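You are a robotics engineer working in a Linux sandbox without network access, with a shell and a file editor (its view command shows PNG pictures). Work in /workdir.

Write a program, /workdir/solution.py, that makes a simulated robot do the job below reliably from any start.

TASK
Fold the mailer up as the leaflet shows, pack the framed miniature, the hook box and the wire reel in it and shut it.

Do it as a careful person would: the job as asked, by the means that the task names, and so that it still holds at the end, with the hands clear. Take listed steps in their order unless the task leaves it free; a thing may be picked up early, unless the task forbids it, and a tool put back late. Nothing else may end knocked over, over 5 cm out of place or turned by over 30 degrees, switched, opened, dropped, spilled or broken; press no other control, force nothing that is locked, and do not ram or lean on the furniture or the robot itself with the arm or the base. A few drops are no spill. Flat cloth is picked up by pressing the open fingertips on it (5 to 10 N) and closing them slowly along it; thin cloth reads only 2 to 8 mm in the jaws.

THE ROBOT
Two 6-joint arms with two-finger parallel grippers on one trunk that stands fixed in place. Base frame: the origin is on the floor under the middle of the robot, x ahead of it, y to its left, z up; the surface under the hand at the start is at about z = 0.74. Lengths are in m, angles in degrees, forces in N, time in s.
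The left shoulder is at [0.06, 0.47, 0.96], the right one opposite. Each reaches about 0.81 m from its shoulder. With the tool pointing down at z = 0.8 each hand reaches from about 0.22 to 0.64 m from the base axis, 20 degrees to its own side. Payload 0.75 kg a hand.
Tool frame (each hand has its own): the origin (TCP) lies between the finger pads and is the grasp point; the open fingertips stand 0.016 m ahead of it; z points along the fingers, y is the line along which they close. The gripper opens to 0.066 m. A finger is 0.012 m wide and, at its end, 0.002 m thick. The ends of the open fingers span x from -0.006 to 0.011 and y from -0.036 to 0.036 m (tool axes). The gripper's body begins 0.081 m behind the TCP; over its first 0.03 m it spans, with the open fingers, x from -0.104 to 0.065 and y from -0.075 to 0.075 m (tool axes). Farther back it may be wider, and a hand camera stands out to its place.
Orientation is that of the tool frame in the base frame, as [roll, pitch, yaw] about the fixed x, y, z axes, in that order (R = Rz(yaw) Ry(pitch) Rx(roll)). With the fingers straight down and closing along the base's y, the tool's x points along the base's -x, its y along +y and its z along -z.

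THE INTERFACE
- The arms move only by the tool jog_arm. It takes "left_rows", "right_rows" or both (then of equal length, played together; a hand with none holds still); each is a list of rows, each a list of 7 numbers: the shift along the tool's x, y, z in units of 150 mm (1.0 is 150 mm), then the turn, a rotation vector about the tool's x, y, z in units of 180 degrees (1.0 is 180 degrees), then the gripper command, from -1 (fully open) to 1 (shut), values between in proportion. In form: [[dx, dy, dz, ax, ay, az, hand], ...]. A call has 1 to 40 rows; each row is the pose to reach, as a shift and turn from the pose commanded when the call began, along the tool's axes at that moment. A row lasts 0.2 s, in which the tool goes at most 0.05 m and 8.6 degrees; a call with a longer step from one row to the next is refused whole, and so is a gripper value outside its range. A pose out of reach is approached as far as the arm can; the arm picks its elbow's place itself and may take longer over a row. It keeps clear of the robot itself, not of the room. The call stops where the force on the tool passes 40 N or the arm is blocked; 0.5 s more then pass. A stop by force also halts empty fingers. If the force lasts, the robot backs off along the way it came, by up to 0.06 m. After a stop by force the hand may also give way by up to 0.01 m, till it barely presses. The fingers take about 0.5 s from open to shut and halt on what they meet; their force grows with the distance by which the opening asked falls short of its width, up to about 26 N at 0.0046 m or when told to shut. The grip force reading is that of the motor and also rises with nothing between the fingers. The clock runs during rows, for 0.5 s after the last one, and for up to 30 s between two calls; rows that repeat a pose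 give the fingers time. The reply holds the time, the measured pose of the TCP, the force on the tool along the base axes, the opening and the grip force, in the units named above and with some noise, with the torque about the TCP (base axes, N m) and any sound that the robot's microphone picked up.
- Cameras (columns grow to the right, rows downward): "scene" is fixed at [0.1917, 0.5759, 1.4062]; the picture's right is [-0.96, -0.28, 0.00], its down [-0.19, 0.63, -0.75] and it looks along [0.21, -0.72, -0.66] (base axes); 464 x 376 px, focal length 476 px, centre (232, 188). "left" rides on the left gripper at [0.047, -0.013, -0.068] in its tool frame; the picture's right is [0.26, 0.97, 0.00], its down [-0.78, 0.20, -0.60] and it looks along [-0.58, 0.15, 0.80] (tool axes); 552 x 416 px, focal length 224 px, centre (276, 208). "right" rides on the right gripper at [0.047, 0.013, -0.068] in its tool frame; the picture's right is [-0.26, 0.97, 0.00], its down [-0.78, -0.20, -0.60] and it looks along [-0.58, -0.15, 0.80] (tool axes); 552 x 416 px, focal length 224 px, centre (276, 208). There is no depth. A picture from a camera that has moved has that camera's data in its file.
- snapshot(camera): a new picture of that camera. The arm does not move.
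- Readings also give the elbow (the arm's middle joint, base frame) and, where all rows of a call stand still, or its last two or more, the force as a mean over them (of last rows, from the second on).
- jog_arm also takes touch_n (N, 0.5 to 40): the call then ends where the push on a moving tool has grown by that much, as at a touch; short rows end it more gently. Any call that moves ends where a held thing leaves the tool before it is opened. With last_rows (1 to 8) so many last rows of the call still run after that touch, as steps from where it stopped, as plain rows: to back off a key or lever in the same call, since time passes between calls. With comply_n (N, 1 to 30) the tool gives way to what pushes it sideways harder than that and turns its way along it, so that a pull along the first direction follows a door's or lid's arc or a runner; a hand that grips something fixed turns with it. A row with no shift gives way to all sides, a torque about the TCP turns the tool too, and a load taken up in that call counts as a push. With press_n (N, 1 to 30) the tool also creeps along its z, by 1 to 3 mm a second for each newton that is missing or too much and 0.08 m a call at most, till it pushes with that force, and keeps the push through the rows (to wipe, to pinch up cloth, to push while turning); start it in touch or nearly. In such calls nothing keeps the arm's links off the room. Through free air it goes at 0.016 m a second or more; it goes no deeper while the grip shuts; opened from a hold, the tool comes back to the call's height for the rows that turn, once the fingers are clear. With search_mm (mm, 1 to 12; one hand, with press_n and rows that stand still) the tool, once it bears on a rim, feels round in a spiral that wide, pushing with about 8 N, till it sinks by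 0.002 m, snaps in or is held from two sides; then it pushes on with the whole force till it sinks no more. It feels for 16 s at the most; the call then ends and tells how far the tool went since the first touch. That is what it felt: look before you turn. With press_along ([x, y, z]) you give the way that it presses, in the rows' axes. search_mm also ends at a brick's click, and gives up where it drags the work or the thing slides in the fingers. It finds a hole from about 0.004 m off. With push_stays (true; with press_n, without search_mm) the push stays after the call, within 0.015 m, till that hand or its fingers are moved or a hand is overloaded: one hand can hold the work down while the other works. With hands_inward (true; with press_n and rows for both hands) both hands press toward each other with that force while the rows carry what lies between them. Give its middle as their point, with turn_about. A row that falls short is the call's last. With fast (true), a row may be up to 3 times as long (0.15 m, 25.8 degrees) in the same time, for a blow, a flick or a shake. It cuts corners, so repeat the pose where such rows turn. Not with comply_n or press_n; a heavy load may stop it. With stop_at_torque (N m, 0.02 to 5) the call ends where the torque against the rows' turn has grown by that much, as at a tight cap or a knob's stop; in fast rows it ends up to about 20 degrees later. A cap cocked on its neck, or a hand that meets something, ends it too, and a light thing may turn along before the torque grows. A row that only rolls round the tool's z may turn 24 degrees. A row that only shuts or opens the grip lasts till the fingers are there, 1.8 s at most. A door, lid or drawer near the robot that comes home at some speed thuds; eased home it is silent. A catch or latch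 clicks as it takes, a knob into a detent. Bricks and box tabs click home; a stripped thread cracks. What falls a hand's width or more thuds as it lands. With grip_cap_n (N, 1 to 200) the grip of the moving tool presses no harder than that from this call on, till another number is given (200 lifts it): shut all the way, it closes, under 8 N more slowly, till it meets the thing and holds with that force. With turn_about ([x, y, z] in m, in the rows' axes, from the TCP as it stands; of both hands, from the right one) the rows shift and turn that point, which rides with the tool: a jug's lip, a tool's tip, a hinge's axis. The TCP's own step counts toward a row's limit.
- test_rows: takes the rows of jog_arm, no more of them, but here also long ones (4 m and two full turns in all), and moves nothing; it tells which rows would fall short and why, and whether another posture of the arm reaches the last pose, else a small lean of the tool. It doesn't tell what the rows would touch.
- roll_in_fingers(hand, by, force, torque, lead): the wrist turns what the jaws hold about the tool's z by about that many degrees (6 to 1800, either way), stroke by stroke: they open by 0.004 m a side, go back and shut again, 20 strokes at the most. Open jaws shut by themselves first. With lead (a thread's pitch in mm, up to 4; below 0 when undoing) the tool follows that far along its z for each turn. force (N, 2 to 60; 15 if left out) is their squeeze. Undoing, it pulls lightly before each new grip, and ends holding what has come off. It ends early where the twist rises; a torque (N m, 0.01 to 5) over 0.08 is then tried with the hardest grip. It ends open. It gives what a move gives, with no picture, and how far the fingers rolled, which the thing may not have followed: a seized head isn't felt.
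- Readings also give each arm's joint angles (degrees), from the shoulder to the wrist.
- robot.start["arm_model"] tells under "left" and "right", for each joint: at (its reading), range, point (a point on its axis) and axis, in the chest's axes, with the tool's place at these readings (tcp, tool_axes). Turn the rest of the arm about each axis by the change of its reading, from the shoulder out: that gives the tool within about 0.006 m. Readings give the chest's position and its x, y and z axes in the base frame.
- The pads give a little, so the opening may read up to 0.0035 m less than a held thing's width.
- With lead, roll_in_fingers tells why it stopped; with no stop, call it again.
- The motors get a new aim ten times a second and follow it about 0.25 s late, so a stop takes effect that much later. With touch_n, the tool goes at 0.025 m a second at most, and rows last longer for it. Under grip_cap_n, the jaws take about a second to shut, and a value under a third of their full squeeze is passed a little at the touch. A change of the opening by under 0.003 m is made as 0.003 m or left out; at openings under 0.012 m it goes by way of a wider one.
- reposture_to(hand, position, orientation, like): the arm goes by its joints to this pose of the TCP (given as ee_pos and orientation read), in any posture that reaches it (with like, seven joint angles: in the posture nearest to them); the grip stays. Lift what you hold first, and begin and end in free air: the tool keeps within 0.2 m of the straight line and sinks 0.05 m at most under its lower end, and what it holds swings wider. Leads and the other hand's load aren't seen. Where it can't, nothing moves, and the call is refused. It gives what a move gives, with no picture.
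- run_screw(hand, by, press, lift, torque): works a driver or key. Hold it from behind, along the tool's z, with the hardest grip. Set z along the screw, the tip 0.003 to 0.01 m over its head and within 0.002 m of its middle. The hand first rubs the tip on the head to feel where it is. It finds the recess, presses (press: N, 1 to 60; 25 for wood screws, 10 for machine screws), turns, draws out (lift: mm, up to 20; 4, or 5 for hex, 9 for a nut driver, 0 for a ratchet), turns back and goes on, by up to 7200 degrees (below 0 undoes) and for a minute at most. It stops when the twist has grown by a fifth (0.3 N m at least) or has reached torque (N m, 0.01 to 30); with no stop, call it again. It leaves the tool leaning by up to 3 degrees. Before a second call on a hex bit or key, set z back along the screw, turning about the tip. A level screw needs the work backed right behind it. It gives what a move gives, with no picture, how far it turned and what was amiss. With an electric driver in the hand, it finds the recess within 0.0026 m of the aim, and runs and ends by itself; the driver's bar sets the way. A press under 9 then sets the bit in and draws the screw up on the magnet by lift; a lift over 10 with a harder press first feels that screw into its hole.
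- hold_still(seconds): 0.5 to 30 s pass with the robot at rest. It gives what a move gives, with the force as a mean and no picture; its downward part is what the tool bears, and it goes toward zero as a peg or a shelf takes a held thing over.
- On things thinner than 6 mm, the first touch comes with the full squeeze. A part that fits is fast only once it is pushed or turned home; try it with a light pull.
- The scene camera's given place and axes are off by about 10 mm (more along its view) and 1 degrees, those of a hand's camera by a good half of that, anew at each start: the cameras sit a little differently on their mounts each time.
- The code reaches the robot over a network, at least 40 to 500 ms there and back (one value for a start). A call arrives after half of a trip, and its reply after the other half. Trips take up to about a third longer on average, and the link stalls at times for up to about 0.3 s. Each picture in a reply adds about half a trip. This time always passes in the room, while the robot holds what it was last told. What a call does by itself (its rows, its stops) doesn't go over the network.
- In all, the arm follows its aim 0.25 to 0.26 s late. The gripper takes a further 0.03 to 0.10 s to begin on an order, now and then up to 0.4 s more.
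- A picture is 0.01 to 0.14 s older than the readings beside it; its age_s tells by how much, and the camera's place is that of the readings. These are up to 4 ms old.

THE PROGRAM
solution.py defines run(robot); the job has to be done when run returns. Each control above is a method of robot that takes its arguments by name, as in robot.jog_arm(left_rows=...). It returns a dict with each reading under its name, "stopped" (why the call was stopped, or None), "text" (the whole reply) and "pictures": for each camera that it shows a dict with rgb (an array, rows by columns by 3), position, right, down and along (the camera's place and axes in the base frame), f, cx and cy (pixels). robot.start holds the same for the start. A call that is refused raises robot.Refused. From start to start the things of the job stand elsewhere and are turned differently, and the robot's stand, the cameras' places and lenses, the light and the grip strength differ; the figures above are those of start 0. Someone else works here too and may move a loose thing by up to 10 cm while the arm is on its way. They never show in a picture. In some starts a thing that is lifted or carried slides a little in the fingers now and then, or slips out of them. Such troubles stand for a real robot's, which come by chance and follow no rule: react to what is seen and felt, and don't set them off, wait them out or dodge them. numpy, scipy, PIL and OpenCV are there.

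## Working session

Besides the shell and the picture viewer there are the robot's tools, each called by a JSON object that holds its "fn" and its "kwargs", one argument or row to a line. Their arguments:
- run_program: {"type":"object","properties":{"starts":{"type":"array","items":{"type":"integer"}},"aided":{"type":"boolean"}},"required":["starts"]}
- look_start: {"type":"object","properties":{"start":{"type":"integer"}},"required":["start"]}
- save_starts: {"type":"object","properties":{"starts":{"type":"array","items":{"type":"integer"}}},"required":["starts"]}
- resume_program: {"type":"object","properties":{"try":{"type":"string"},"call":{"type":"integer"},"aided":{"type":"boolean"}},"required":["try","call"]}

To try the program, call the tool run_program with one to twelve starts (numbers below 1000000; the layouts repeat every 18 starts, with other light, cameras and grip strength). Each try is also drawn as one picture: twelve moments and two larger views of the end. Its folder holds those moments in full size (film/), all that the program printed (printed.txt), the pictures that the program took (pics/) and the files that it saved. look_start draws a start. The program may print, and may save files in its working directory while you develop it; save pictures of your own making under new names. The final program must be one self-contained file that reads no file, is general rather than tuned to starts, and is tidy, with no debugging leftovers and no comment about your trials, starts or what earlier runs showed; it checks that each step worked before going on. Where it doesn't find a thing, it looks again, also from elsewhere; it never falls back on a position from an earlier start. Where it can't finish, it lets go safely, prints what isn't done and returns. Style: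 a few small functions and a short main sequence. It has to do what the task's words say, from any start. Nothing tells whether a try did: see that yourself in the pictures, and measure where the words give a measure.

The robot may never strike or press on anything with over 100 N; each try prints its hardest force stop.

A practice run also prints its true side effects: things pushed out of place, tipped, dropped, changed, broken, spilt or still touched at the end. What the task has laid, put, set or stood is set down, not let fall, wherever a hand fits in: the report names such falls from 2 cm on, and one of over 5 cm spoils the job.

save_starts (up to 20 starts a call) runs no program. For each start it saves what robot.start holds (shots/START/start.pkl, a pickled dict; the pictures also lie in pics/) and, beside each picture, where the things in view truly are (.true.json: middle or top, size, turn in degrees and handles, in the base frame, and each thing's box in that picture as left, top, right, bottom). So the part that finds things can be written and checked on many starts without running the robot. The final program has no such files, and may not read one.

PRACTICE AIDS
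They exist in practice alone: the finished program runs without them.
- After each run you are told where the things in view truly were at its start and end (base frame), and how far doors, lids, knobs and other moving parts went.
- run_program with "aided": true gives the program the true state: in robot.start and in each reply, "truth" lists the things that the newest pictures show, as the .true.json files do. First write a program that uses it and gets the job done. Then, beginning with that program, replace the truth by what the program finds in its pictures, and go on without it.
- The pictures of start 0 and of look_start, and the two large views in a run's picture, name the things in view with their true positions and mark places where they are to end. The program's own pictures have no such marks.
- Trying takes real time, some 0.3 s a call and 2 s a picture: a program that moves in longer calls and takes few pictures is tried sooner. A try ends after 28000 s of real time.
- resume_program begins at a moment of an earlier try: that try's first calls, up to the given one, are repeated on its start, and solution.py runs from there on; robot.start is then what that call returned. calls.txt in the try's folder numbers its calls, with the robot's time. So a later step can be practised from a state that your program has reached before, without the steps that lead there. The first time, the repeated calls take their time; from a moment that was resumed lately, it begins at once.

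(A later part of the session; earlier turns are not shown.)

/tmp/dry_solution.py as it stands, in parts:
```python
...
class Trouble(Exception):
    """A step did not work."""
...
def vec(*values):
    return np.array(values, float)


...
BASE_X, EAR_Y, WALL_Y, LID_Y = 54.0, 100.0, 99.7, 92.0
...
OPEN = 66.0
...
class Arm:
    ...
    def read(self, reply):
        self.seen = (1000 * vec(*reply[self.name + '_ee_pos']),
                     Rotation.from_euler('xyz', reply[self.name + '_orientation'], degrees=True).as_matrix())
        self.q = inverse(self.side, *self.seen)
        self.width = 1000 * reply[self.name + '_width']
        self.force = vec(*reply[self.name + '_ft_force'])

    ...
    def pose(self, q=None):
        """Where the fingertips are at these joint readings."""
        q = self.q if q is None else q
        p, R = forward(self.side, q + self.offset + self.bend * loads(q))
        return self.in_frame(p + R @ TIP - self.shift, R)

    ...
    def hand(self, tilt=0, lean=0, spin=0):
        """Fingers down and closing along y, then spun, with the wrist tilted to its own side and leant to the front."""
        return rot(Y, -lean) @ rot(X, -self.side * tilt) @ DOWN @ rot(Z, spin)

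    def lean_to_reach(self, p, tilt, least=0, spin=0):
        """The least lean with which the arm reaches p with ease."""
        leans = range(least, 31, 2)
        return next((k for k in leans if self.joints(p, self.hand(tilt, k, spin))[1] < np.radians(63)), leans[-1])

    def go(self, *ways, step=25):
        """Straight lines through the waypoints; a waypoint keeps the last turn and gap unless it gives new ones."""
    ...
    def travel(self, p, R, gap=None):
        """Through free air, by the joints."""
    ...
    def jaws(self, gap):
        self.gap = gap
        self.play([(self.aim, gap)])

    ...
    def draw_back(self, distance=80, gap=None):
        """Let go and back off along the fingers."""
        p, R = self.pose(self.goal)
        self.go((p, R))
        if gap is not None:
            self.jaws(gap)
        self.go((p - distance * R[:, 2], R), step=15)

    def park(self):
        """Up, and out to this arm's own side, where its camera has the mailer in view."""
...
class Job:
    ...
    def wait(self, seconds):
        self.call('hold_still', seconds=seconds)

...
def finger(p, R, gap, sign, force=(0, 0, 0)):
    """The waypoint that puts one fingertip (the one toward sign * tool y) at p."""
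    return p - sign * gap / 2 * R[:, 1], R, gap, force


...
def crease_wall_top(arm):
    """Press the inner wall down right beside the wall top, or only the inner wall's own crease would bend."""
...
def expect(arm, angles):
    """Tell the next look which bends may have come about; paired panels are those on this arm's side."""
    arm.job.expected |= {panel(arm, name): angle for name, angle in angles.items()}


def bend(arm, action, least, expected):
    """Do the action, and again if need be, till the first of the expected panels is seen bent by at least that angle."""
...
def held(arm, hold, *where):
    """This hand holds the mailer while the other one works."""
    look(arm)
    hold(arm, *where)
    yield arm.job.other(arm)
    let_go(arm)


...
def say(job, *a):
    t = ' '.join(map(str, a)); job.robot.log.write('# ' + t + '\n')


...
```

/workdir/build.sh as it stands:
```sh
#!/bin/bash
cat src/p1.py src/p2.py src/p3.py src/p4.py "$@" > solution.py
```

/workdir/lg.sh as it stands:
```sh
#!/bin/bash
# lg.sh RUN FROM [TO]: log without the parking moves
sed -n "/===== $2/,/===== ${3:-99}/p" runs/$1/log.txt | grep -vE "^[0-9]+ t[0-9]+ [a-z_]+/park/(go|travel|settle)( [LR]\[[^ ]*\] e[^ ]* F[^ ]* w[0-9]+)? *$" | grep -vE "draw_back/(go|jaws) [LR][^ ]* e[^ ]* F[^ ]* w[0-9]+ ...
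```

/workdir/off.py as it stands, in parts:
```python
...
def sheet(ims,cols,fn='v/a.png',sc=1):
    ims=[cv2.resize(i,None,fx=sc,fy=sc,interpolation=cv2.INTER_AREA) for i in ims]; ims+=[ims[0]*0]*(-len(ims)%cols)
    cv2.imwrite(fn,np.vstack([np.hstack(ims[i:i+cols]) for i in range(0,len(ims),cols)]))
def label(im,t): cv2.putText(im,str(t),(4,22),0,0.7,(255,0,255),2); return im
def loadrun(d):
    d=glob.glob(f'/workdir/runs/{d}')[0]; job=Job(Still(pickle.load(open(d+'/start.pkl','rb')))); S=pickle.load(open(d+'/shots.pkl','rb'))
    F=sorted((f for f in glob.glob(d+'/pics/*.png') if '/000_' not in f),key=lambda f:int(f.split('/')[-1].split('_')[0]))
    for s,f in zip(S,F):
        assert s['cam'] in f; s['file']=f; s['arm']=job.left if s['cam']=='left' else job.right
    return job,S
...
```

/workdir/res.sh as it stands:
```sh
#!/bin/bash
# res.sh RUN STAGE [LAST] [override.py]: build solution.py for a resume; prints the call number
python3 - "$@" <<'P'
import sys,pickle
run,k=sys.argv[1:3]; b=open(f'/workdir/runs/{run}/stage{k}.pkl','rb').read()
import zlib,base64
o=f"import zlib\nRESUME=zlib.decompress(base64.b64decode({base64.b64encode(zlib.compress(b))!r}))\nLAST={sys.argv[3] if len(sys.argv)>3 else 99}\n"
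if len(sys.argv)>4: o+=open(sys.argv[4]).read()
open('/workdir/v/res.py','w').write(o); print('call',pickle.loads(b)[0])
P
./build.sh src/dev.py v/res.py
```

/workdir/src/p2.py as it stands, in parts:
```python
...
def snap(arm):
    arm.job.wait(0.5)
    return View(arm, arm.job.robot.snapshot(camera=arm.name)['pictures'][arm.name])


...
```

```bash
cd /workdir && W=220 ./lg.sh 059_start17 6 | head -90; cat runs/059_start3/printed.txt | tail; cat runs/059_start3/log.txt | tail -30
```

```text
# ===== 6 roll the side walls over
382 more_views/snap 
# look err [-0.9 -0.1  0.2] 
384 pinch/go R[60,-101,37] e[1,-1,-1] F[1,1,2] w37 M[-5,2,0,4,2]
385 pinch/jaws R[59,-101,37] e[0,-1,-2] F[0,-1,1] w10 
386 pinch/jaws R[59,-101,36] e[-1,-1,-2] F[-2,-2,3] w2 
387 steer_back_wall/go R[28,-101,27] e[1,-1,0] F[1,1,4] w2 back=90 M[-5,2,-1,2,0]
388 raise_back_wall/go R[28,-102,27] e[1,-2,0] F[1,0,9] w2 
390 more_views/snap 
# look err [-1.7 -0.7  0.1] 
392 raise_side_wall/go L[-2,214,20] e[0,-1,1] F[-3,2,2] w66 
393 raise_side_wall/go L[-1,51,85] e[2,2,1] F[-4,6,2] w66 Lt=19 Lo=78 Li=68
394 raise_side_wall/wait R[31,-101,27] e[1,-2,-1] F[1,1,10] w2 
395 raise_side_wall/go L[-2,147,140] e[0,0,0] F[0,0,-4] w66 Lt=8 Li=37
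399 more_views/snap 
# look err [-1.7 -1.2  1.1] 
401 crease_wall_top/go L[-3,176,56] e[-1,1,1] F[0,0,1] w0 Lo=44 Li=39
402 crease_wall_top/go L[0,95,67] e[2,-4,1] F[5,2,16] w0 Lt=76 Lo=91 Lbe=100 Lfe=93
403 crease_wall_top/wait L[-1,95,67] e[1,-4,0] F[7,1,16] w0 R[30,-100,27] e[0,-2,-1] F[1,0,9] w2 Lt=82 Lbe=98
404 crease_wall_top/go L[-2,185,130] e[0,0,0] F[-1,-1,-3] w0 Lt=46
408 more_views/snap 
411 more_views/snap 
# look err [-1.9  0.   1.3] 
415 roll_wall/go L[-4,205,57] e[0,1,0] F[2,-1,2] w66 Lo=51
416 roll_wall/go L[0,88,22] e[2,0,2] F[-2,5,3] w33 Lt=70 Lo=90 Li=83 Lbe=94 Lfe=90
417 roll_wall/go L[-2,88,22] e[0,-3,1] F[3,-6,-3] w33 
418 roll_wall/jaws L[-1,91,22] e[1,0,1] F[2,-4,-2] w25 Li=90
419 roll_wall/go L[-2,93,25] e[0,-2,1] F[3,-6,-3] w25 Lt=74 Li=89 Lbe=92
420 roll_wall/jaws L[-2,95,25] e[0,0,1] F[2,-4,-1] w17 Li=96 Lbe=90
421 roll_wall/go L[-3,96,28] e[-1,-2,0] F[3,-6,-4] w17 
422 roll_wall/jaws L[-2,99,28] e[0,0,0] F[2,-4,-1] w9 Lt=69 Li=111
423 roll_wall/go L[-2,98,22] e[0,-1,2] F[1,-2,17] w9 
424 roll_wall/wait L[-2,98,20] e[0,-1,0] F[3,-3,15] w9 R[30,-102,27] e[0,-2,-1] F[0,-1,10] w2 
425 roll_wall/go L[-3,99,20] e[-1,-1,0] F[-1,0,1] w9 
426 roll_wall/jaws L[-2,99,21] e[0,-1,1] F[0,-1,-3] w13 Li=108
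427 roll_wall/go L[-2,99,28] e[0,0,0] F[0,-1,-4] w13 
428 roll_wall/jaws L[-2,99,28] e[0,0,0] F[1,-1,0] w9 Li=111
429 roll_wall/go L[-9,101,7] e[-7,2,-13] F[3,-7,7] w9 M[-5,4,-1,1,0]
430 roll_wall/wait L[-10,102,5] e[-8,2,-15] F[4,-7,7] w9 R[28,-99,26] e[-2,0,-1] F[1,2,9] w2 
431 roll_wall/go L[-2,102,5] e[0,2,0] F[-4,5,3] w9 Rbe=87 M[-2,4,-3,1,0]
432 roll_wall/jaws L[0,101,6] e[2,1,1] F[-2,4,1] w13 Li=108
433 roll_wall/go L[-1,101,26] e[1,2,-2] F[0,0,-4] w13 
434 roll_wall/jaws L[-1,102,26] e[1,2,-2] F[2,-1,-1] w9 Li=112 M[0,4,-3,2,0]
435 roll_wall/go L[-8,103,10] e[-6,4,-10] F[2,-2,18] w9 M[-2,5,-3,1,0]
436 roll_wall/wait L[-8,103,10] e[-6,4,-10] F[2,-3,18] w9 R[29,-100,26] e[-2,0,-1] F[1,0,9] w2 
437 roll_wall/go L[-4,103,12] e[-2,3,2] F[-5,7,-1] w9 M[0,5,-3,2,1]
439 draw_back/jaws L[-1,97,15] e[1,-2,5] F[-2,1,-1] w66 Lt=59 Lo=87 Li=86
440 draw_back/go L[-30,100,73] e[1,1,-1] F[3,-4,-2] w66 Lt=46 Lo=52 Li=67 Lfe=84 M[-2,5,-2,2,0]
443 snap/wait lid=-2
444 more_views/snap 
# look err [-1.3  0.8  0.1] Lt 57/46 
446 roll_wall/go L[-6,204,55] e[-2,0,-2] F[1,-1,1] w66 
447 roll_wall/go L[-2,88,21] e[0,0,1] F[-3,4,3] w33 Lt=61 Lo=89 Li=94 Lfe=89
448 roll_wall/go L[-3,89,21] e[-1,-2,0] F[2,-5,-3] w33 
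449 roll_wall/jaws L[-2,91,21] e[0,0,0] F[3,-4,0] w25 Lt=63 Li=98
450 roll_wall/go L[-3,93,24] e[-1,-2,0] F[3,-6,-2] w25 
451 roll_wall/jaws L[-3,95,24] e[-1,0,0] F[1,-3,-3] w18 Lt=68 Li=102
452 roll_wall/go L[-3,96,27] e[-1,-3,-1] F[1,-4,-3] w18 
453 roll_wall/jaws L[-3,98,27] e[-1,0,-1] F[2,-4,0] w9 Li=112
454 roll_wall/go L[-8,99,12] e[-6,0,-8] F[2,-6,5] w9 
455 roll_wall/wait L[-8,100,11] e[-6,0,-9] F[2,-6,6] w9 R[30,-102,26] e[-1,0,-1] F[1,1,9] w2 
456 roll_wall/go L[-1,102,14] e[1,2,3] F[-2,3,0] w9 Rbe=84 M[-1,3,-2,3,1]
457 roll_wall/jaws L[2,101,15] e[4,1,5] F[-1,2,-1] w11 Li=110
458 roll_wall/go L[1,100,26] e[3,1,-2] F[2,-2,-4] w12 
459 roll_wall/jaws L[1,101,27] e[3,2,-1] F[3,-2,0] w9 Ro=2 Li=112
460 roll_wall/go L[-8,102,8] e[-6,2,-12] F[4,-7,9] w10 M[-2,3,-1,1,0]
461 roll_wall/wait L[-9,102,6] e[-7,2,-14] F[3,-6,7] w9 R[29,-101,26] e[-2,1,-1] F[1,2,8] w2 
462 roll_wall/go L[-2,103,8] e[0,3,2] F[-3,5,-1] w9 M[0,4,-3,2,0]
463 roll_wall/jaws L[0,102,9] e[2,2,3] F[-2,5,-1] w11 
464 roll_wall/go L[-1,102,26] e[1,2,-2] F[1,0,-4] w12 Li=110
465 roll_wall/jaws L[-1,102,27] e[1,3,-1] F[0,1,0] w9 Li=112 M[2,3,-3,3,1]
466 roll_wall/go L[-5,102,13] e[-3,3,-7] F[4,-5,17] w9 M[1,3,-3,1,0]
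467 roll_wall/wait L[-5,102,13] e[-3,3,-7] F[3,-5,17] w9 R[30,-103,26] e[-1,0,-1] F[1,0,8] w2 
468 roll_wall/go L[-3,102,15] e[-1,3,2] F[-5,7,0] w9 
470 draw_back/jaws L[1,97,18] e[3,-2,5] F[-1,1,-1] w66 Lt=59 Li=87
471 draw_back/go L[-31,101,75] e[0,2,-1] F[3,-4,-2] w66 Lt=46 Lo=52 Li=67 Lfe=84
475 more_views/snap 
# look err [-1.3  1.   0.6] Rbe 90/83 Lt 58/46 
476 roll_wall/travel L[-5,209,120] e[0,0,-1] F[-4,2,1] w66 back=92
477 roll_wall/go L[-4,204,56] e[0,0,-1] F[1,0,2] w66 
478 roll_wall/go L[-2,87,20] e[0,-1,0] F[-3,4,3] w34 Lt=59 Lo=88 Li=95 Lfe=89
479 roll_wall/go L[-3,89,21] e[-1,-2,0] F[4,-6,-2] w34 Li=97
480 roll_wall/jaws L[-4,91,21] e[-2,0,0] F[2,-3,-3] w25 Lo=90 Li=101
481 roll_wall/go L[-4,91,24] e[-2,-4,0] F[4,-5,-4] w25 Lt=61
482 roll_wall/jaws L[-2,96,24] e[0,1,0] F[2,-3,-2] w18 Lt=67 Li=104
483 roll_wall/go L[-2,96,28] e[0,-2,0] F[4,-5,-3] w18 
484 roll_wall/jaws L[-3,98,27] e[-1,0,-1] F[2,-2,0] w9 Li=114
485 roll_wall/go L[-8,100,11] e[-6,0,-9] F[3,-8,5] w9 Li=112 Rbe=82
486 roll_wall/wait L[-9,100,9] e[-7,0,-11] F[2,-6,5] w9 R[30,-103,26] e[-2,0,-1] F[0,1,8] w2 Lt=68
487 roll_wall/go L[-4,100,7] e[-2,1,-2] F[-4,4,2] w9 M[-2,2,-1,1,0]
    result = _quantile(arr,
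                       quantiles=q,
    ...<2 lines>...
                       out=out,
                       weights=wgt)
    slices_having_nans = np.isnan(arr[-1, ...])
                                  ~~~^^^^^^^^^
IndexError: index -1 is out of bounds for axis 0 with size 0
1 t1 __init__/settle M[351,-139,3,1,0] F[480,224,70,8,0] H[345,-463,5,8,0] W[267,-407,126,8,0]
2 t2 __init__/settle 
# ===== 0 look the table over
3 t6 survey/overview/travel R[28,419,210] e[-2,-1,0] F[1,6,0] w66 
5 t7 survey/overview/snap 
6 t11 survey/overview/travel R[1,467,210] e[0,1,0] F[-1,-5,-1] w66 
8 t13 survey/overview/snap 
9 t17 survey/overview/travel R[82,592,211] e[1,-1,1] F[-3,-4,0] w66 
11 t18 survey/overview/snap 
12 t21 survey/overview/travel R[-16,577,210] e[1,0,0] F[2,3,-1] w66 
14 t23 survey/overview/snap 
```

```bash
cd /workdir && for s in 0 1 4 5 7 10 11 12 14 16; do echo "== $s"; W=150 ./lg.sh 059_start$s 6 7 | grep -E "roll_wall/(jaws|go|wait)|press_wall|click" | grep -E "w(8|9|10) |click|press_wall_top/go|w3[34] .*[LR]t=" | sed -E 's/roll_wall\///' | cut -c1-130; done | head -150
```

```text
== 0
389 jaws L[-2,99,28] e[0,0,0] F[0,-1,7] w8 Lo=90 Li=111 Lfe=90
390 go L[-2,99,26] e[0,-1,6] F[-4,3,25] w9 Lt=78 Li=102
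391 wait L[-2,99,26] e[0,-1,6] F[-4,2,26] w9 R[32,-102,27] e[-1,-1,-1] F[0,-1,11] w2 !heard: click, click Lt=80
392 go L[-2,99,27] e[0,-1,2] F[-1,1,-2] w9 
434 go R[-2,-88,19] e[0,0,-1] F[-2,-4,2] w34 Rbe=89 Rt=83 Ri=71 Ro=88 Rfe=90
442 jaws R[-3,-99,28] e[-1,-1,0] F[0,-1,0] w9 Ri=110
443 go R[-3,-100,23] e[-1,0,3] F[-1,0,22] w9 !heard: click, click Rt=80 Ri=100
444 wait L[-19,100,38] e[0,3,-3] F[1,1,13] w9 R[-2,-100,22] e[0,0,2] F[-1,-1,19] w9 
445 go R[-3,-100,22] e[-1,0,1] F[-1,1,0] w9 
== 1
427 go L[-1,88,21] e[1,0,1] F[-2,4,3] w34 Lo=88 Lt=84 Li=69
435 jaws L[-2,100,28] e[0,2,0] F[-3,3,8] w8 Lo=90 Lt=69 Li=111 M[-1,1,-1,1,0]
436 go L[-2,100,28] e[0,1,8] F[-4,4,27] w8 
437 wait L[-2,100,28] e[0,1,8] F[-4,3,27] w8 R[30,-102,25] e[0,-1,-2] F[0,1,11] w2 
438 go L[-2,100,28] e[0,0,1] F[-1,0,-3] w8 
441 jaws L[-2,100,29] e[0,1,1] F[-1,1,0] w8 Lt=71
442 go L[-2,99,27] e[0,0,7] F[-2,3,32] w9 !heard: click, click Lt=80 Li=100
443 wait L[-2,99,27] e[0,0,7] F[-2,2,32] w9 R[31,-102,25] e[0,-1,-2] F[-1,1,10] w2 
444 go L[-2,100,28] e[0,0,1] F[1,-1,-3] w9 
487 go R[0,-88,23] e[2,0,3] F[-2,-3,4] w34 Rt=99 Ri=51 Ro=90
495 jaws R[-3,-101,25] e[-1,-3,-3] F[0,2,-2] w9 Rt=71 Ri=109
496 go R[-4,-102,14] e[-2,-2,-6] F[2,4,11] w10 !heard: click, click Rt=82 Ri=98
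497 wait L[-19,100,39] e[2,5,-2] F[2,1,14] w8 R[-5,-102,13] e[-3,-2,-7] F[1,3,9] w9 
498 go R[-4,-101,13] e[-2,-2,0] F[-3,-4,-1] w9 
== 4
381 go L[1,88,24] e[3,0,4] F[-2,4,4] w33 Lt=71 Lo=90 Li=82
387 jaws L[-2,100,27] e[0,1,-1] F[1,-4,1] w9 Lt=69 Li=111
388 go L[-3,100,18] e[-1,1,-2] F[3,-4,12] w9 Lt=72 Li=108
389 wait L[-3,100,17] e[-1,0,-3] F[4,-4,10] w9 R[31,-99,27] e[-1,0,-1] F[1,-1,10] w2 
390 go L[-2,100,18] e[0,1,1] F[-2,2,-2] w9 
393 jaws L[0,100,29] e[2,1,1] F[1,-2,0] w9 
394 go L[-10,103,5] e[-8,4,-15] F[2,-7,7] w10 Lt=78 Li=102 Rbe=88 M[3,8,1,1,0]
395 wait L[-10,103,5] e[-8,4,-15] F[2,-7,8] w10 R[30,-97,27] e[-2,2,-1] F[0,2,9] w2 
396 go L[-3,103,7] e[-1,3,2] F[-4,6,2] w9 M[7,7,-1,2,0]
399 jaws L[0,102,27] e[2,2,-1] F[2,-1,0] w10 Li=104
400 go L[-4,103,12] e[-2,3,-8] F[4,-6,15] w9 
401 wait L[-5,103,9] e[-4,3,-11] F[5,-7,12] w9 R[31,-98,26] e[-1,1,-1] F[1,1,10] w2 Lt=79 Li=101
402 go L[-3,102,10] e[-1,3,1] F[-3,4,0] w9 
411 press_wall_top/go L[0,101,76] e[0,1,0] F[-2,3,2] w0 
412 press_wall_top/go L[0,100,67] e[0,0,1] F[0,0,18] w0 
417 press_wall_top/go L[0,100,75] e[0,0,-1] F[-3,3,3] w0 
418 press_wall_top/go L[1,99,68] e[1,-1,2] F[4,-5,19] w0 !heard: click, click Li=99
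456 go R[-2,-87,22] e[0,1,2] F[-2,-4,3] w33 Ri=61 Rt=91 Ro=90 M[3,7,1,1,0]
463 go R[-4,-99,17] e[-2,0,-3] F[2,4,12] w9 !heard: click, click Ri=99 Rt=82 M[2,5,0,1,0]
464 wait L[-19,101,40] e[0,2,0] F[1,0,13] w9 R[-4,-99,16] e[-2,0,-4] F[1,4,11] w9 
465 go R[-2,-99,17] e[0,1,1] F[-1,-1,-3] w9 
== 5
381 go L[-2,88,22] e[0,0,2] F[-1,5,2] w34 Lbe=92 Lo=90 Lt=88 Li=64 Lfe=90 M[0,1,1,1,0]
389 jaws L[-3,100,28] e[-1,1,0] F[-4,5,5] w10 Lt=69 Li=109
390 go L[-6,101,13] e[-4,1,-7] F[3,-7,9] w10 !heard: click, click Lt=82 Li=98
391 wait L[-7,101,12] e[-5,1,-8] F[4,-7,9] w9 R[28,-100,26] e[-1,0,-1] F[-1,0,9] w2 
392 go L[-5,101,12] e[-3,2,1] F[-2,1,-1] w9 Rbe=88 M[2,2,0,2,0]
434 go R[-2,-88,20] e[0,0,0] F[-1,-4,3] w34 Rt=90 Ri=63 Ro=89 M[1,2,1,1,0]
440 jaws R[-3,-100,28] e[-1,-1,0] F[2,4,-2] w9 Rt=72 Ri=108
441 go R[-3,-100,19] e[-1,0,-1] F[0,1,17] w9 !heard: click, click Rt=81 Ri=100 M[1,2,1,1,0]
442 wait L[-19,101,38] e[0,5,-3] F[1,-1,12] w8 R[-3,-100,17] e[-1,0,-3] F[0,2,15] w9 
443 go R[-3,-100,17] e[-1,0,0] F[-2,-1,-2] w9 
== 7
385 go L[-3,87,22] e[-1,-1,2] F[-3,4,3] w33 Lo=90 Lt=86 Lbe=92 Li=67 M[0,-1,0,1,0]
393 jaws L[-1,99,29] e[1,1,1] F[-2,2,2] w8 Lt=69 Li=111 M[2,1,-1,1,0]
394 go L[-5,101,14] e[-3,1,-6] F[3,-8,8] w9 !heard: click, click Lt=82 Li=98
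395 wait L[-5,101,13] e[-3,1,-7] F[3,-6,7] w9 R[32,-101,25] e[-1,0,-2] F[1,0,11] w2 
396 go L[-4,101,13] e[-2,1,1] F[-2,2,0] w9 Rbe=89
444 jaws R[-4,-100,26] e[-2,-2,-2] F[1,3,-4] w9 Ri=107 Rt=73
445 go R[-4,-100,17] e[-2,-1,-3] F[3,6,12] w9 !heard: click, click Ri=100 Rt=81 M[-1,1,0,1,0]
446 wait L[-19,100,38] e[1,3,-3] F[0,-1,13] w8 R[-5,-101,15] e[-3,-1,-5] F[3,3,12] w9 
447 go R[-3,-100,16] e[-1,0,1] F[-2,-2,-1] w9 
== 10
384 go L[0,87,24] e[2,-1,4] F[-2,4,4] w34 Lo=90 Lt=90 Li=61 Lfe=90 Lbe=92
392 jaws L[-3,100,28] e[-1,1,0] F[-4,6,3] w9 Lt=70 Li=110
393 go L[-4,100,16] e[-2,0,-4] F[2,-5,11] w9 !heard: click, click Lt=80 Li=100
394 wait L[-4,100,15] e[-2,0,-5] F[3,-6,10] w9 R[29,-100,25] e[-1,-2,-2] F[-1,-1,10] w2 
395 go L[-2,101,16] e[0,1,1] F[-3,3,-1] w9 
445 jaws R[-3,-101,27] e[-1,-2,-1] F[2,6,0] w9 Ri=109 Rt=71
446 go R[-4,-101,16] e[-2,-1,-4] F[3,4,12] w9 !heard: click, click Ri=98 Rt=82
447 wait L[-18,100,39] e[1,3,-1] F[2,-2,14] w8 R[-5,-101,14] e[-3,-1,-6] F[2,5,10] w9 
448 go R[-3,-100,16] e[-1,0,2] F[-4,-5,1] w9 
== 11
382 go L[-2,88,22] e[0,0,2] F[-3,4,3] w33 Lfe=90 Lo=90 Lt=89 Li=64 Lbe=92 M[-2,-5,0,1,0]
389 go L[-3,100,18] e[-1,1,-2] F[3,-3,14] w9 !heard: click, click Lt=82 Li=98 M[-1,-4,-1,1,0]
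390 wait L[-3,100,17] e[-1,1,-3] F[3,-4,12] w9 R[30,-101,27] e[0,-1,0] F[0,0,10] w2 back=90
391 go L[-3,100,18] e[-1,1,1] F[-1,1,-2] w9 
433 go R[0,-88,22] e[2,0,2] F[-1,-5,4] w34 Ri=68 Rt=84 Ro=89 M[-1,-3,0,1,0]
441 jaws R[-2,-99,27] e[0,0,-1] F[-1,-4,4] w9 
442 go R[-1,-99,21] e[1,1,1] F[2,1,17] w9 !heard: click, click Ri=100 Rt=81
443 wait L[-19,102,39] e[-1,3,-2] F[-1,1,15] w9 R[-2,-99,19] e[0,1,-1] F[1,3,16] w9 
444 go R[-2,-99,19] e[0,1,1] F[-3,-2,-1] w9 
== 12
383 go L[-3,87,19] e[-1,-1,-1] F[-2,3,3] w34 Lo=90 Lt=84 Lbe=90 Li=70
391 jaws L[-4,100,26] e[-2,1,-2] F[2,-4,-1] w9 
392 go L[-7,100,13] e[-5,0,-7] F[3,-7,8] w9 Lt=79 Li=102 M[3,-1,-1,1,0]
393 wait L[-8,100,10] e[-6,0,-10] F[2,-6,6] w9 R[30,-100,28] e[1,1,1] F[0,1,13] w2 
394 go L[-4,101,10] e[-2,1,0] F[-5,6,4] w9 Rbe=88 M[5,-1,-2,2,0]
397 jaws L[-1,100,28] e[1,1,0] F[1,-1,-1] w9 Li=102
398 go L[-2,101,21] e[0,1,1] F[3,-3,21] w9 !heard: click, click Li=100
399 wait L[-2,100,20] e[0,1,0] F[3,-3,20] w9 R[30,-101,28] e[1,0,1] F[0,1,12] w2 
400 go L[-2,100,21] e[0,0,1] F[-3,2,0] w9 
442 go R[-3,-87,20] e[-1,1,0] F[-2,-5,3] w33 Ri=61 Rt=92 Rbe=89 Ro=89 Rfe=89 M[2,0,0,1,0]
450 jaws R[-3,-100,25] e[-1,-1,-3] F[1,6,0] w9 Ri=109 Rt=71
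451 go R[-5,-100,14] e[-3,0,-6] F[2,6,8] w9 !heard: click, click Ri=98 Rt=82 M[1,-2,0,1,0]
452 wait L[-18,100,39] e[1,3,-2] F[2,0,14] w8 R[-6,-100,13] e[-4,-1,-7] F[3,6,7] w9 
453 go R[-3,-100,14] e[-1,0,1] F[-3,-1,0] w9 
== 14
421 go L[-1,86,21] e[1,-2,1] F[-3,4,3] w34 Lo=90 Lt=85 Li=66
427 jaws L[-2,99,27] e[0,0,-1] F[2,-5,-4] w9 Lt=70 Li=110
428 go L[-3,99,19] e[-1,-1,-1] F[2,-3,12] w9 !heard: click, click Lt=80 Li=100
429 wait L[-3,99,18] e[-1,-1,-2] F[2,-5,11] w9 R[31,-101,25] e[0,-2,-3] F[1,0,10] w2 
430 go L[-2,99,19] e[0,-1,1] F[-1,1,-3] w9 
472 go R[-1,-88,20] e[1,0,0] F[-1,-4,3] w34 Rbe=91 Ri=62 Rt=91 Ro=89
478 jaws R[-3,-100,27] e[-1,-1,-1] F[0,2,-4] w8 Ri=110 Rt=70
479 go R[-3,-100,23] e[-1,0,3] F[-4,-2,25] w8 Ri=108 Rt=72 M[-3,4,1,1,0]
480 wait L[-18,100,41] e[0,2,0] F[1,-1,14] w9 R[-3,-100,22] e[-1,0,2] F[-3,-2,23] w9 Ri=104 Rt=76
481 go R[-3,-100,23] e[-1,0,1] F[-2,-2,-3] w9 
484 jaws R[-2,-100,28] e[0,0,0] F[1,3,0] w9 Rt=77
485 go R[-2,-100,21] e[0,0,1] F[2,3,22] w9 !heard: click, click Ri=100 Rt=80
486 wait L[-18,100,41] e[0,2,0] F[0,-2,13] w9 R[-2,-100,19] e[0,0,-1] F[2,3,20] w9 
487 go R[-2,-100,20] e[0,0,1] F[-2,-2,1] w9 
== 16
382 go L[0,87,23] e[2,-1,3] F[-2,4,3] w34 Lo=90 Lt=83 Lbe=92 Li=69 Lfe=90
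388 jaws L[-2,99,29] e[0,0,1] F[2,-5,-1] w9 Lo=90 Lt=70 Li=110
389 go L[-2,99,20] e[0,0,0] F[1,-2,14] w9 !heard: click, click Lt=81 Li=99
390 wait L[-2,99,19] e[0,0,-1] F[1,-3,13] w9 R[30,-99,28] e[-1,-1,0] F[1,0,9] w2 
391 go L[-2,99,19] e[0,0,0] F[1,-1,-4] w9 
433 go R[-1,-87,21] e[1,1,1] F[-1,-3,3] w34 Ri=72 Rt=80 Ro=88 Rfe=89
441 jaws R[-4,-99,26] e[-2,-1,-2] F[0,4,0] w9 Ri=110 Ro=90
442 go R[-6,-100,13] e[-4,0,-7] F[2,5,7] w9 Ri=101 Rt=79
443 wait L[-19,98,41] e[0,0,0] F[-2,0,15] w9 R[-6,-100,12] e[-4,-1,-8] F[1,5,7] w9 
444 go R[-4,-99,13] e[-2,0,1] F[-4,-5,0] w9 !heard: click, click 
447 jaws R[-2,-99,27] e[0,0,-1] F[0,1,0] w9 
448 go R[-2,-99,23] e[0,0,3] F[0,0,24] w9 
449 wait L[-19,98,41] e[0,0,0] F[0,-1,16] w9 R[-2,-99,21] e[0,0,1] F[1,3,23] w9 
450 go R[-3,-99,22] e[-1,0,1] F[-2,0,0] w9 
```

```bash
cd /workdir && ls runs/059_start17/ runs/059_start17/film; python3 - <<'P'
exec(open('/workdir/off.py').read())
job,S=loadrun('059_start17')
ims=[]
for s in S:
    if s['n'] in (390,399,408,411,444,475): ims.append(label(cv2.imread(s['file']),s['n']))
sheet(ims,3,sc=1)
P
```

```text
runs/059_start17/:
calls.txt
film
film.png
log.txt
pics
printed.txt
shots.pkl
solution.py
stage1.pkl
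stage2.pkl
stage3.pkl
stage4.pkl
stage5.pkl
stage6.pkl
stage99.pkl
start.pkl

runs/059_start17/film:
00_0s.png
01_42s.png
02_87s.png
03_130s.png
04_184s.png
05_258s.png
06_365s.png
07_506s.png
08_696s.png
09_817s.png
10_956s.png
11_1090s.png
```

View /workdir/v/a.png

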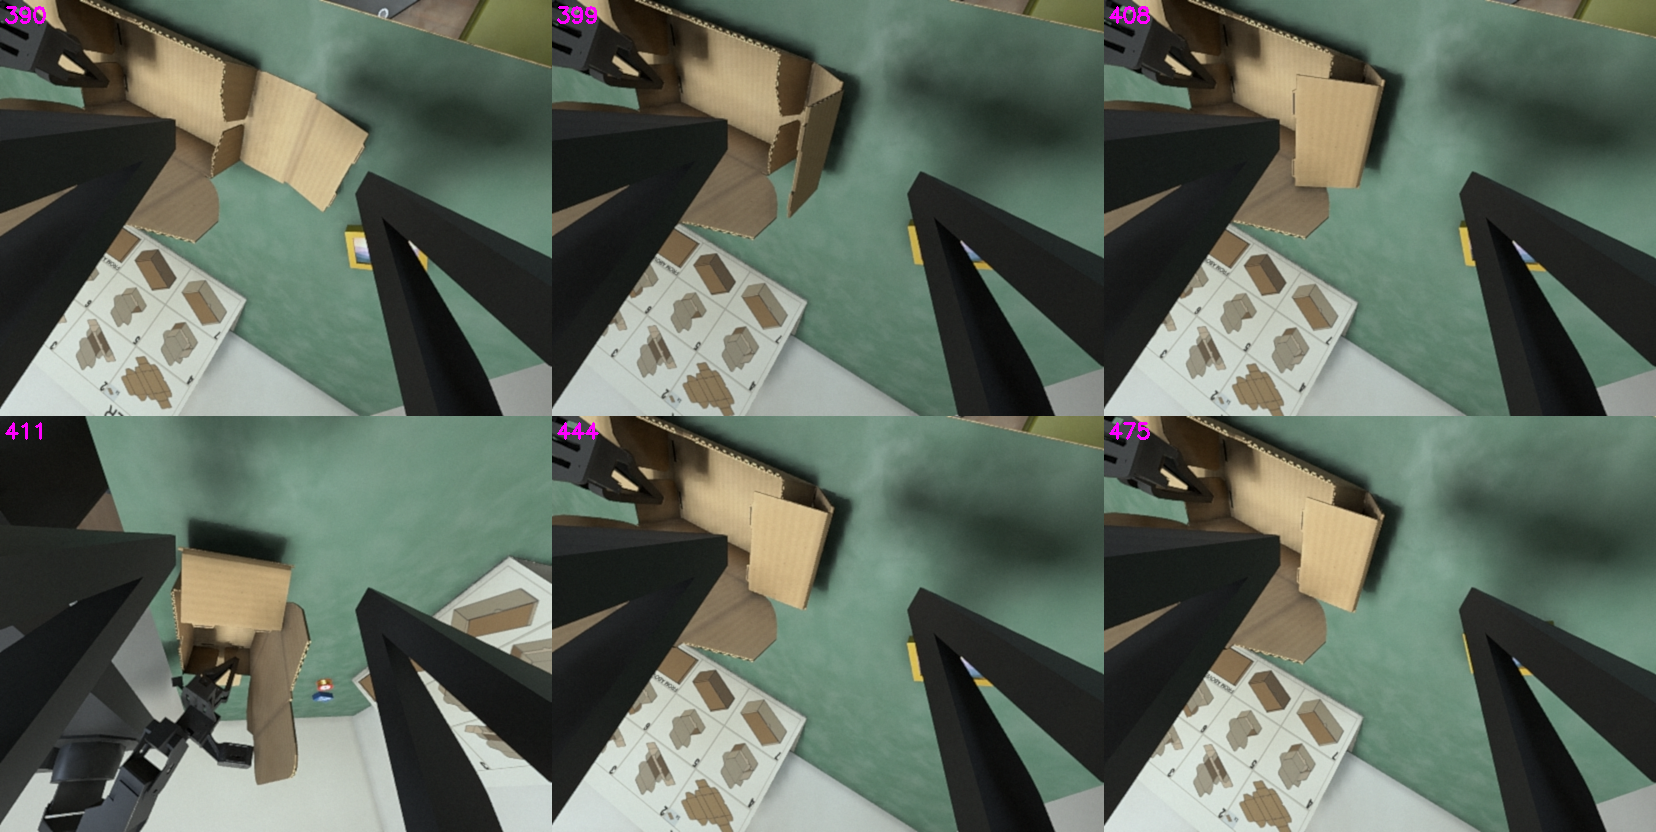

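```bash
cd /workdir && for s in 0 1 4 5 7 10 11 12 14 16 17; do echo "== $s"; W=150 ./lg.sh 059_start$s 6 7 | grep -E "crease_wall_top/(go|wait)" | grep -vE "go [LR]\[[-0-9]+,-?17[0-9]," | sed -E 's/crease_wall_top\///; s/ [LR]\[[^ ]* e[^ ]* F[^ ]* w[2-9]//; s/ M\[.*\]//' | cut -c1-110 | paste - - - | sed -E 's/\t[0-9]+ go [LR][^ ]* e[^ ]* F[^ ]* w0/ ->/; s/\t[0-9]+ wait/ |/' | head -3; done
```

```text
== 0
372 go L[-1,94,66] e[1,-5,0] F[6,1,15] w0 Lo=90 Lt=82 Li=41 Lbe=95 Lfe=92 | L[-2,94,66] e[0,-5,0] F[5,1,16] w0 Lt=84 Lbe=93 -> Lt=48
425 go R[-1,-97,66] e[1,2,-1] F[4,-5,20] w0 Rbe=92 Rt=85 Ri=44 Ro=90 | R[-2,-97,65] e[0,2,-1] F[2,-6,20] w0 -> Rt=49
== 1
413 go L[0,94,69] e[2,-5,2] F[8,1,16] w0 Lfe=92 Lo=91 Lt=57 Lbe=96 | L[-1,94,66] e[1,-5,-1] F[6,0,14] w0 Lfe=90 Lo=89 Lt=90 Li=43 Lbe=91 -> Lt=46
477 go R[0,-97,66] e[2,2,0] F[5,-2,20] w0 Rt=87 Ri=4 Ro=90 Rfe=90 | R[0,-97,66] e[2,2,0] F[5,-3,19] w0  -> Rt=51
== 4
372 go L[0,96,68] e[2,-3,2] F[4,5,18] w0 Lt=65 Lo=90 Li=23 Lfe=90 | L[-1,97,68] e[1,-2,1] F[3,5,19] w0 Lt=68 -> Lt=38 Li=19
447 go R[-1,-95,66] e[1,4,0] F[3,-4,17] w0 Ri=37 Rt=84 Ro=90 Rbe=90 | R[-1,-95,66] e[1,4,0] F[3,-4,18] w0  -> Rt=49
== 5
372 go L[-1,95,67] e[1,-4,0] F[7,0,16] w0 Lbe=96 Lo=91 Lt=84 Li=38 Lfe=92 | L[-1,95,66] e[1,-4,0] F[7,1,15] w0 Lt=86 -> Lt=49
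425 go R[-1,-97,66] e[1,3,0] F[4,-5,20] w0 Rbe=92 Rt=85 Ri=38 Ro=90 | R[-2,-96,66] e[0,3,-1] F[4,-5,19] w0  -> Rt=49
== 7
376 go L[-1,95,67] e[1,-4,0] F[6,1,16] w0 Lo=91 Lt=82 Lbe=98 Lfe=92 | L[-1,95,66] e[1,-4,0] F[6,1,16] w0 Lt=84 -> Lt=48
429 go R[1,-99,66] e[3,0,0] F[3,-7,22] w0 Rt=85 Ro=90 Rbe=92 | R[1,-99,66] e[3,0,0] F[2,-6,23] w0 Rfe=93 -> Rt=50
== 10
374 go L[3,101,66] e[5,2,-1] F[4,8,19] w0 Lo=91 Lt=84 Lfe=96 Lbe=109 | L[2,101,66] e[4,2,-1] F[4,6,20] w0  -> Lt=48
428 go R[3,-100,66] e[5,-1,0] F[6,-5,16] w0 Rbe=99 Rt=84 Ro=91 Rfe=98 | R[3,-100,66] e[5,-1,0] F[6,-4,18] w0  -> Rt=48
== 11
373 go L[0,95,66] e[2,-4,0] F[7,1,17] w0 Lo=91 Lt=85 Li=37 Lbe=98 | L[-1,95,66] e[1,-4,0] F[7,2,18] w0  -> Lt=50
424 go R[0,-95,66] e[2,4,0] F[5,-3,18] w0 Ri=42 Rt=84 Rbe=91 Ro=90 | R[0,-95,66] e[2,4,0] F[4,-4,18] w0  -> Rt=49
== 12
374 go L[-1,95,66] e[1,-4,0] F[6,3,19] w0 Lo=90 Lt=82 Lbe=94 | L[-1,95,66] e[1,-4,0] F[5,4,16] w0 Lfe=92 Lt=85 -> Lt=48
433 go R[0,-98,66] e[2,1,0] F[3,-7,22] w0 Rt=85 Rbe=92 Ro=90 Rfe=91 | R[-1,-97,66] e[1,2,0] F[3,-5,22] w0  -> Rt=49 Ro=52
== 14
411 go L[-1,94,66] e[1,-5,-1] F[7,0,15] w0 Lo=90 Lt=80 Li=38 | L[-1,93,65] e[1,-6,-1] F[7,0,15] w0 Lt=86 -> Lt=49
463 go R[0,-98,67] e[2,1,0] F[5,-3,18] w0 Rbe=93 Rt=84 Rfe=91 Ro=90 | R[0,-97,67] e[2,2,0] F[3,-5,17] w0  -> Rt=49
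== 16
373 go L[0,94,67] e[2,-5,1] F[6,3,16] w0 Lo=90 Lt=79 Lbe=95 Li=40 Lfe=91 | L[0,93,67] e[2,-6,0] F[6,1,15] w0 Lt=84 -> Lt=48
424 go R[0,-93,68] e[2,6,2] F[7,0,16] w0 Rt=58 Ro=90 Rfe=90 | R[-1,-94,67] e[1,5,1] F[7,0,14] w0 Ri=40 Rt=70 -> Rt=39
== 17
402 go L[0,95,67] e[2,-4,1] F[5,2,16] w0 Lt=76 Lo=91 Lbe=100 Lfe=93 | L[-1,95,67] e[1,-4,0] F[7,1,16] w0 Lt=82 Lbe=98 -> Lt=46
```

```bash
cd /workdir && W=220 ./lg.sh 059_start17 6 | sed -n '90,400p' | grep -E "^#|!|M\[" | cut -c1-200 | head -60
```

```text
487 roll_wall/go L[-4,100,7] e[-2,1,-2] F[-4,4,2] w9 M[-2,2,-1,1,0]
489 roll_wall/go L[-2,99,27] e[0,0,-1] F[1,-1,-1] w14 M[-1,2,-2,3,1]
491 roll_wall/go L[-4,100,15] e[-2,0,-5] F[4,-5,16] w9 M[-1,1,-1,1,0]
495 roll_wall/go L[-2,99,27] e[0,0,-1] F[0,1,-4] w13 M[-1,2,-2,3,1]
497 roll_wall/go L[-2,100,24] e[0,0,4] F[-3,0,32] w9 M[-1,1,-2,1,0]
# look err [-1.7  2.2  0.9] Rbe 90/82 Lt 59/46 
# PRINT 6 TROUBLE the left outer wall panel is not bent far enough
512 draw_back/go R[31,-104,28] e[-1,0,1] F[0,1,-2] w2 M[-4,0,1,3,2]
513 draw_back/jaws R[32,-104,29] e[0,0,2] F[0,0,-2] w34 Li=66 back=43 M[-7,1,2,17,17]
514 draw_back/go R[-7,-111,84] e[1,-1,0] F[2,4,-3] w34 front=77 M[-11,3,-2,24,24]
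515 park/go R[-7,-111,131] e[2,-1,1] F[1,0,-2] w34 back=42 Rfe=88 M[-5,2,-3,37,41]
# PRINT 6 TROUBLE the mailer is not in sight
# PRINT 6 TROUBLE the mailer is not in sight
```

```bash
cd /workdir && for s in 0 1 4 5 7 10 11 12 14 16 17; do echo "== $s $(grep -B1 '===== 6' runs/059_start$s/log.txt | head -1 | cut -c1-140)";  sed -n '/===== 6/,/===== 7/p' runs/059_start$s/log.txt | grep -E "front=" | sed -E 's/^([0-9]+) t[0-9]+ ([^ ]*).*(front=[0-9]+).*/\1 \2 \3/' | tr '\n' ';'; echo; done; W=200 ./lg.sh 059_start17 5 6
```

```text
== 0 # state Lt=3 Li=21 Lbe=90 Rbe=90 Lfe=88 Rt=2 Ri=23 back=44 front=84 Rfe=93 Lw=-1 spot [370.4 -16.    0.3] cpu 2
397 roll_wall/park/travel front=88;# state Lo=90 Lt=79 Li=100 Lbe=90 Rbe=90 Lfe=90 Rt=80 Ri=100 Ro=90 back=90 front=89 Rfe=90 spot [369.3 -13.3  -0.2] cpu 4;
== 1 # state Lfe=90 Li=23 front=84 Lbe=91 back=44 Rbe=90 Lw=-1 Rfe=88 spot [371.6 -17.8  -1.6] cpu 2
449 roll_wall/park/travel front=88;# state Lfe=90 Lo=90 Lt=80 Li=99 front=89 Lbe=90 back=90 Rbe=90 Rt=83 lid=-1 Ri=97 Ro=90 Rfe=90 spot [380.6 -13.6  -1.8] cpu 5;
== 4 # state Ri=21 Rfe=90 Rt=3 Lt=6 Li=13 Lfe=88 Rbe=89 Lbe=90 front=84 back=42 spot [371.4 -19.5  -1.4] cpu 2
407 roll_wall/park/travel front=83;421 roll_side_wall/park/travel front=88;# state Ri=98 Rfe=90 Rt=82 Ro=90 Lt=80 Lo=90 Li=100 Lfe=90 Rbe=90 Lbe=90 front=89 back=90 Lw=-1 spot [375.7 -15.5  -4.3] cpu 4;
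== 5 # state Lbe=91 Lt=4 back=44 Li=19 Lfe=90 Rbe=90 Rt=3 Ri=21 Rfe=91 front=84 spot [369.8 -20.6   0.1] cpu 2
397 roll_wall/park/travel front=88;# state Lbe=90 Lo=90 Lt=82 back=90 Li=97 lid=-1 Lfe=90 Rbe=90 Rt=81 Ri=99 Ro=90 Rfe=90 front=89 spot [375.7 -15.7  -0.8] cpu 4;
== 7 # state Ri=23 Lt=3 Lbe=92 Rt=1 Li=18 Rbe=90 back=43 Rfe=91 front=83 Lfe=88 spot [372.1 -20.9  -0.4] cpu 1
401 roll_wall/park/travel front=88;# state Ri=99 Lo=90 Lt=82 Lbe=90 Rt=80 Li=98 Ro=90 Rbe=90 back=90 Rfe=90 front=89 Lfe=90 spot [375.7 -14.4  -0.6] cpu 4;
== 10 # state Lt=5 Li=14 Lfe=89 Lbe=91 Rbe=90 front=84 back=44 Ri=19 Rt=2 Rfe=88 spot [374.9 -14.1  -1.3] cpu 1
400 roll_wall/park/travel front=88;# state Lo=90 Lt=81 Li=99 Lfe=90 Lbe=90 Rbe=90 front=89 lid=-1 back=90 Ri=97 Rt=82 Ro=90 Rfe=90 spot [379.4 -10.8  -0.7] cpu 4;
== 11 # state Lfe=93 front=84 Lt=5 Ri=25 Li=18 Lbe=91 back=44 Rbe=89 Rfe=91 spot [378.4 -18.4  -4.3] cpu 2
396 roll_wall/park/travel front=88;# state Lfe=90 front=89 Lo=90 Lt=82 Ri=99 Li=97 Rt=80 Lbe=90 back=90 Rbe=90 Ro=90 Rfe=90 lid=-1 spot [381.3 -13.4  -6.4] cpu 4;
== 12 # state Lfe=90 front=83 Lt=3 Ri=19 Lbe=89 back=43 Li=19 Rt=2 Rbe=90 Rfe=88 Lw=-1 spot [372.   -6.1  -1.9] cpu 1
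405 roll_wall/park/travel front=88;# state Lo=90 Lfe=90 front=89 Lt=79 Ri=98 Lbe=90 back=90 Li=100 Rt=82 Rbe=90 Ro=90 Rfe=90 lid=-1 spot [379.6  -1.   -3.4] cpu 4;
== 14 # state front=83 Lfe=90 Rbe=89 Lt=4 Ri=18 Rt=2 Rfe=89 Li=19 back=44 Lbe=88 spot [369.8 -19.6  -2.9] cpu 1
435 roll_wall/park/travel front=88;# state front=89 Lfe=90 Lo=90 Rbe=90 Lt=80 Ri=99 Rt=80 Rfe=90 Ro=90 Li=99 back=89 Lbe=90 spot [373.1 -17.1  -5. ] cpu 4;
== 16 # state Ri=22 Rt=3 Rbe=89 Lt=3 Lbe=91 Li=21 Rfe=87 Lfe=87 back=43 front=83 spot [370.9 -23.5  -1.2] cpu 1
396 roll_wall/park/travel front=88;# state Ri=100 Rt=79 Rbe=90 Ro=90 Lo=90 Lt=81 Lbe=90 Li=98 Rfe=90 Lfe=90 back=90 front=89 spot [373.8 -21.6  -1.8] cpu 4;
== 17 # state Ri=23 Rt=2 Lt=4 Li=19 Rbe=89 Lbe=94 Lfe=89 back=44 Rfe=90 front=82 spot [368.9 -20.3  -1.3] cpu 2
514 let_go/draw_back/go front=77;
# ===== 5 fold the front ears
335 more_views/snap 
# look err [-1.6 -0.6  0.3] 
337 pinch/go L[-57,53,42] e[0,0,0] F[-2,3,1] w37 
338 pinch/jaws L[-57,53,42] e[0,0,1] F[-3,5,1] w10 
339 pinch/jaws L[-57,52,42] e[0,0,0] F[-2,4,2] w2 back=45 front=84 M[-2,1,0,2,0]
340 steer_front_wall/go L[-59,52,42] e[0,-1,0] F[4,-4,12] w2 front=82
342 more_views/snap 
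# look err [-1.2  0.5  0.5] 
344 fold_front_ear/go R[-81,-129,35] e[-1,-1,-1] F[2,1,2] w0 
345 over_bend/go R[-30,-76,35] e[4,-3,-1] F[-2,-5,2] w0 Rfe=153 M[-3,4,2,2,0]
346 over_bend/wait L[-62,53,42] e[0,0,0] F[1,-3,12] w2 R[-31,-75,35] e[4,-2,-1] F[-1,-4,1] w0 
347 over_bend/go R[-28,-120,36] e[0,0,0] F[3,5,-2] w0 Rfe=90
351 more_views/snap 
# look err [-1.2  0.3  0.7] 
352 draw_back/go L[-61,50,44] e[1,-1,2] F[0,-1,-2] w2 M[-5,-2,0,3,1]
353 draw_back/jaws L[-61,49,44] e[1,-2,2] F[0,1,-2] w34 M[-5,-2,0,1,0]
358 more_views/snap 
# look err [-1.2  0.4  0.3] 
360 pinch/go R[-58,-53,41] e[1,0,0] F[-2,-3,2] w37 
361 pinch/jaws R[-58,-52,41] e[1,1,0] F[-2,-4,1] w10 
362 pinch/jaws R[-58,-52,41] e[1,1,0] F[-1,-2,2] w2 
363 steer_front_wall/go R[-59,-52,41] e[0,1,0] F[2,5,12] w2 
365 more_views/snap 
# look err [-2.2 -0.   0.5] 
367 fold_front_ear/go L[-82,127,35] e[-1,0,-1] F[0,-2,2] w0 
368 over_bend/go L[-30,77,35] e[4,4,0] F[-3,6,1] w0 Lfe=151
369 over_bend/wait L[-30,75,36] e[4,2,0] F[-1,4,1] w0 R[-56,-53,41] e[1,0,-1] F[1,3,13] w2 M[-2,-1,-1,2,0]
370 over_bend/go L[-29,120,36] e[0,0,0] F[3,-4,-3] w0 Lfe=89
374 more_views/snap 
# look err [-2.   0.5  0.3] 
375 steer_front_wall/go R[-51,-52,41] e[1,1,0] F[-2,-2,8] w2 front=92
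377 draw_back/jaws R[-49,-51,44] e[2,1,2] F[-1,1,-3] w34 front=82
# state Ri=23 Rt=2 Lt=4 Li=19 Rbe=89 Lbe=94 Lfe=89 back=44 Rfe=90 front=82 spot [368.9 -20.3  -1.3] cpu 2
# ===== 6 roll the side walls over
```

```bash
cd /workdir && cp -r src src_059 && cat > v/o1.py <<'P'
TRIES = 1
def roll_wall(arm):
    s, job, R = arm.side, arm.job, arm.hand(0, 24)

    def outer(y, z, gap, tilt, lean=24):
        return finger(vec(-2, s * y, z), arm.hand(tilt, lean), gap, s)

    def middle(y, z, down=0, tilt=0, inward=0):
        return vec(-2, s * y, z), arm.hand(tilt, 24), None, vec(0, -s * inward, -down)

    lean = arm.lean_to_reach(vec(-2, 170 * s, 60), 20, 12)
    arm.travel(*outer(240, 110, OPEN, 20, lean)[:3])
    arm.go(outer(235, 46, OPEN, 20, lean))
    arm.go(outer(177, 54, OPEN, 20, max(lean, 16)), outer(137, 50, OPEN, 20, 23), outer(120, 50, 56, 20), outer(104, 51, 46, 20),
           outer(104, 43, 40, 14), outer(104, 32, 36, 6), outer(105, 20, 34, 0), step=6)
    for gap, y, z in ((25, 91, 21), (17, 95, 24), (13, 97.5, 30), (8, 99, 50)):
        arm.go(middle(y, z), step=4)
        arm.jaws(gap)
    for gap, down in ((8, 14), (5, 22), (0, 24)):
        say(job, 'stroke', gap, down)
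        if down != 14:
            arm.go(middle(WALL_Y, arm.pose()[0][2]))
            arm.jaws(13)
            arm.go(middle(WALL_Y - 0.5, 50), step=4)
            arm.jaws(gap)
        for d in (down / 2, down * 0.75, down):
            arm.go(middle(WALL_Y, 48, d), step=2)
        job.wait(2)
        if 'click' in job.heard:
            break
    else:
        say(job, 'tilt')
        arm.go(middle(WALL_Y, arm.pose()[0][2]))
        arm.jaws(13)
        arm.go(middle(WALL_Y - 0.5, 52), step=4)
        arm.jaws(6)
        arm.go(middle(WALL_Y, 52, 8), step=2)
        for tilt, y, down in ((8, 99, 12), (16, 98, 16), (24, 97, 20), (30, 96, 24)):
            arm.go(middle(y, 52, down, tilt, 3), step=2)
            job.wait(1)
    arm.go((*arm.pose(),))
    arm.draw_back(70, OPEN)
    arm.park()
def roll_side_walls(job):
    expect(job.right, {'back': 46})
    with held(job.right, raise_back_wall) as arm:
        bend(arm, raise_side_wall, 30, {'outer wall': 44, 'wall top': 6, 'inner wall': 38})
        crease_wall_top(arm)
        job.heard = ''
        roll_wall(arm)
        snap(arm)
        raise Trouble('end')
def hands_off(job): pass
P
./res.sh 059_start17 6 6 v/o1.py
```

```text
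call 380
```

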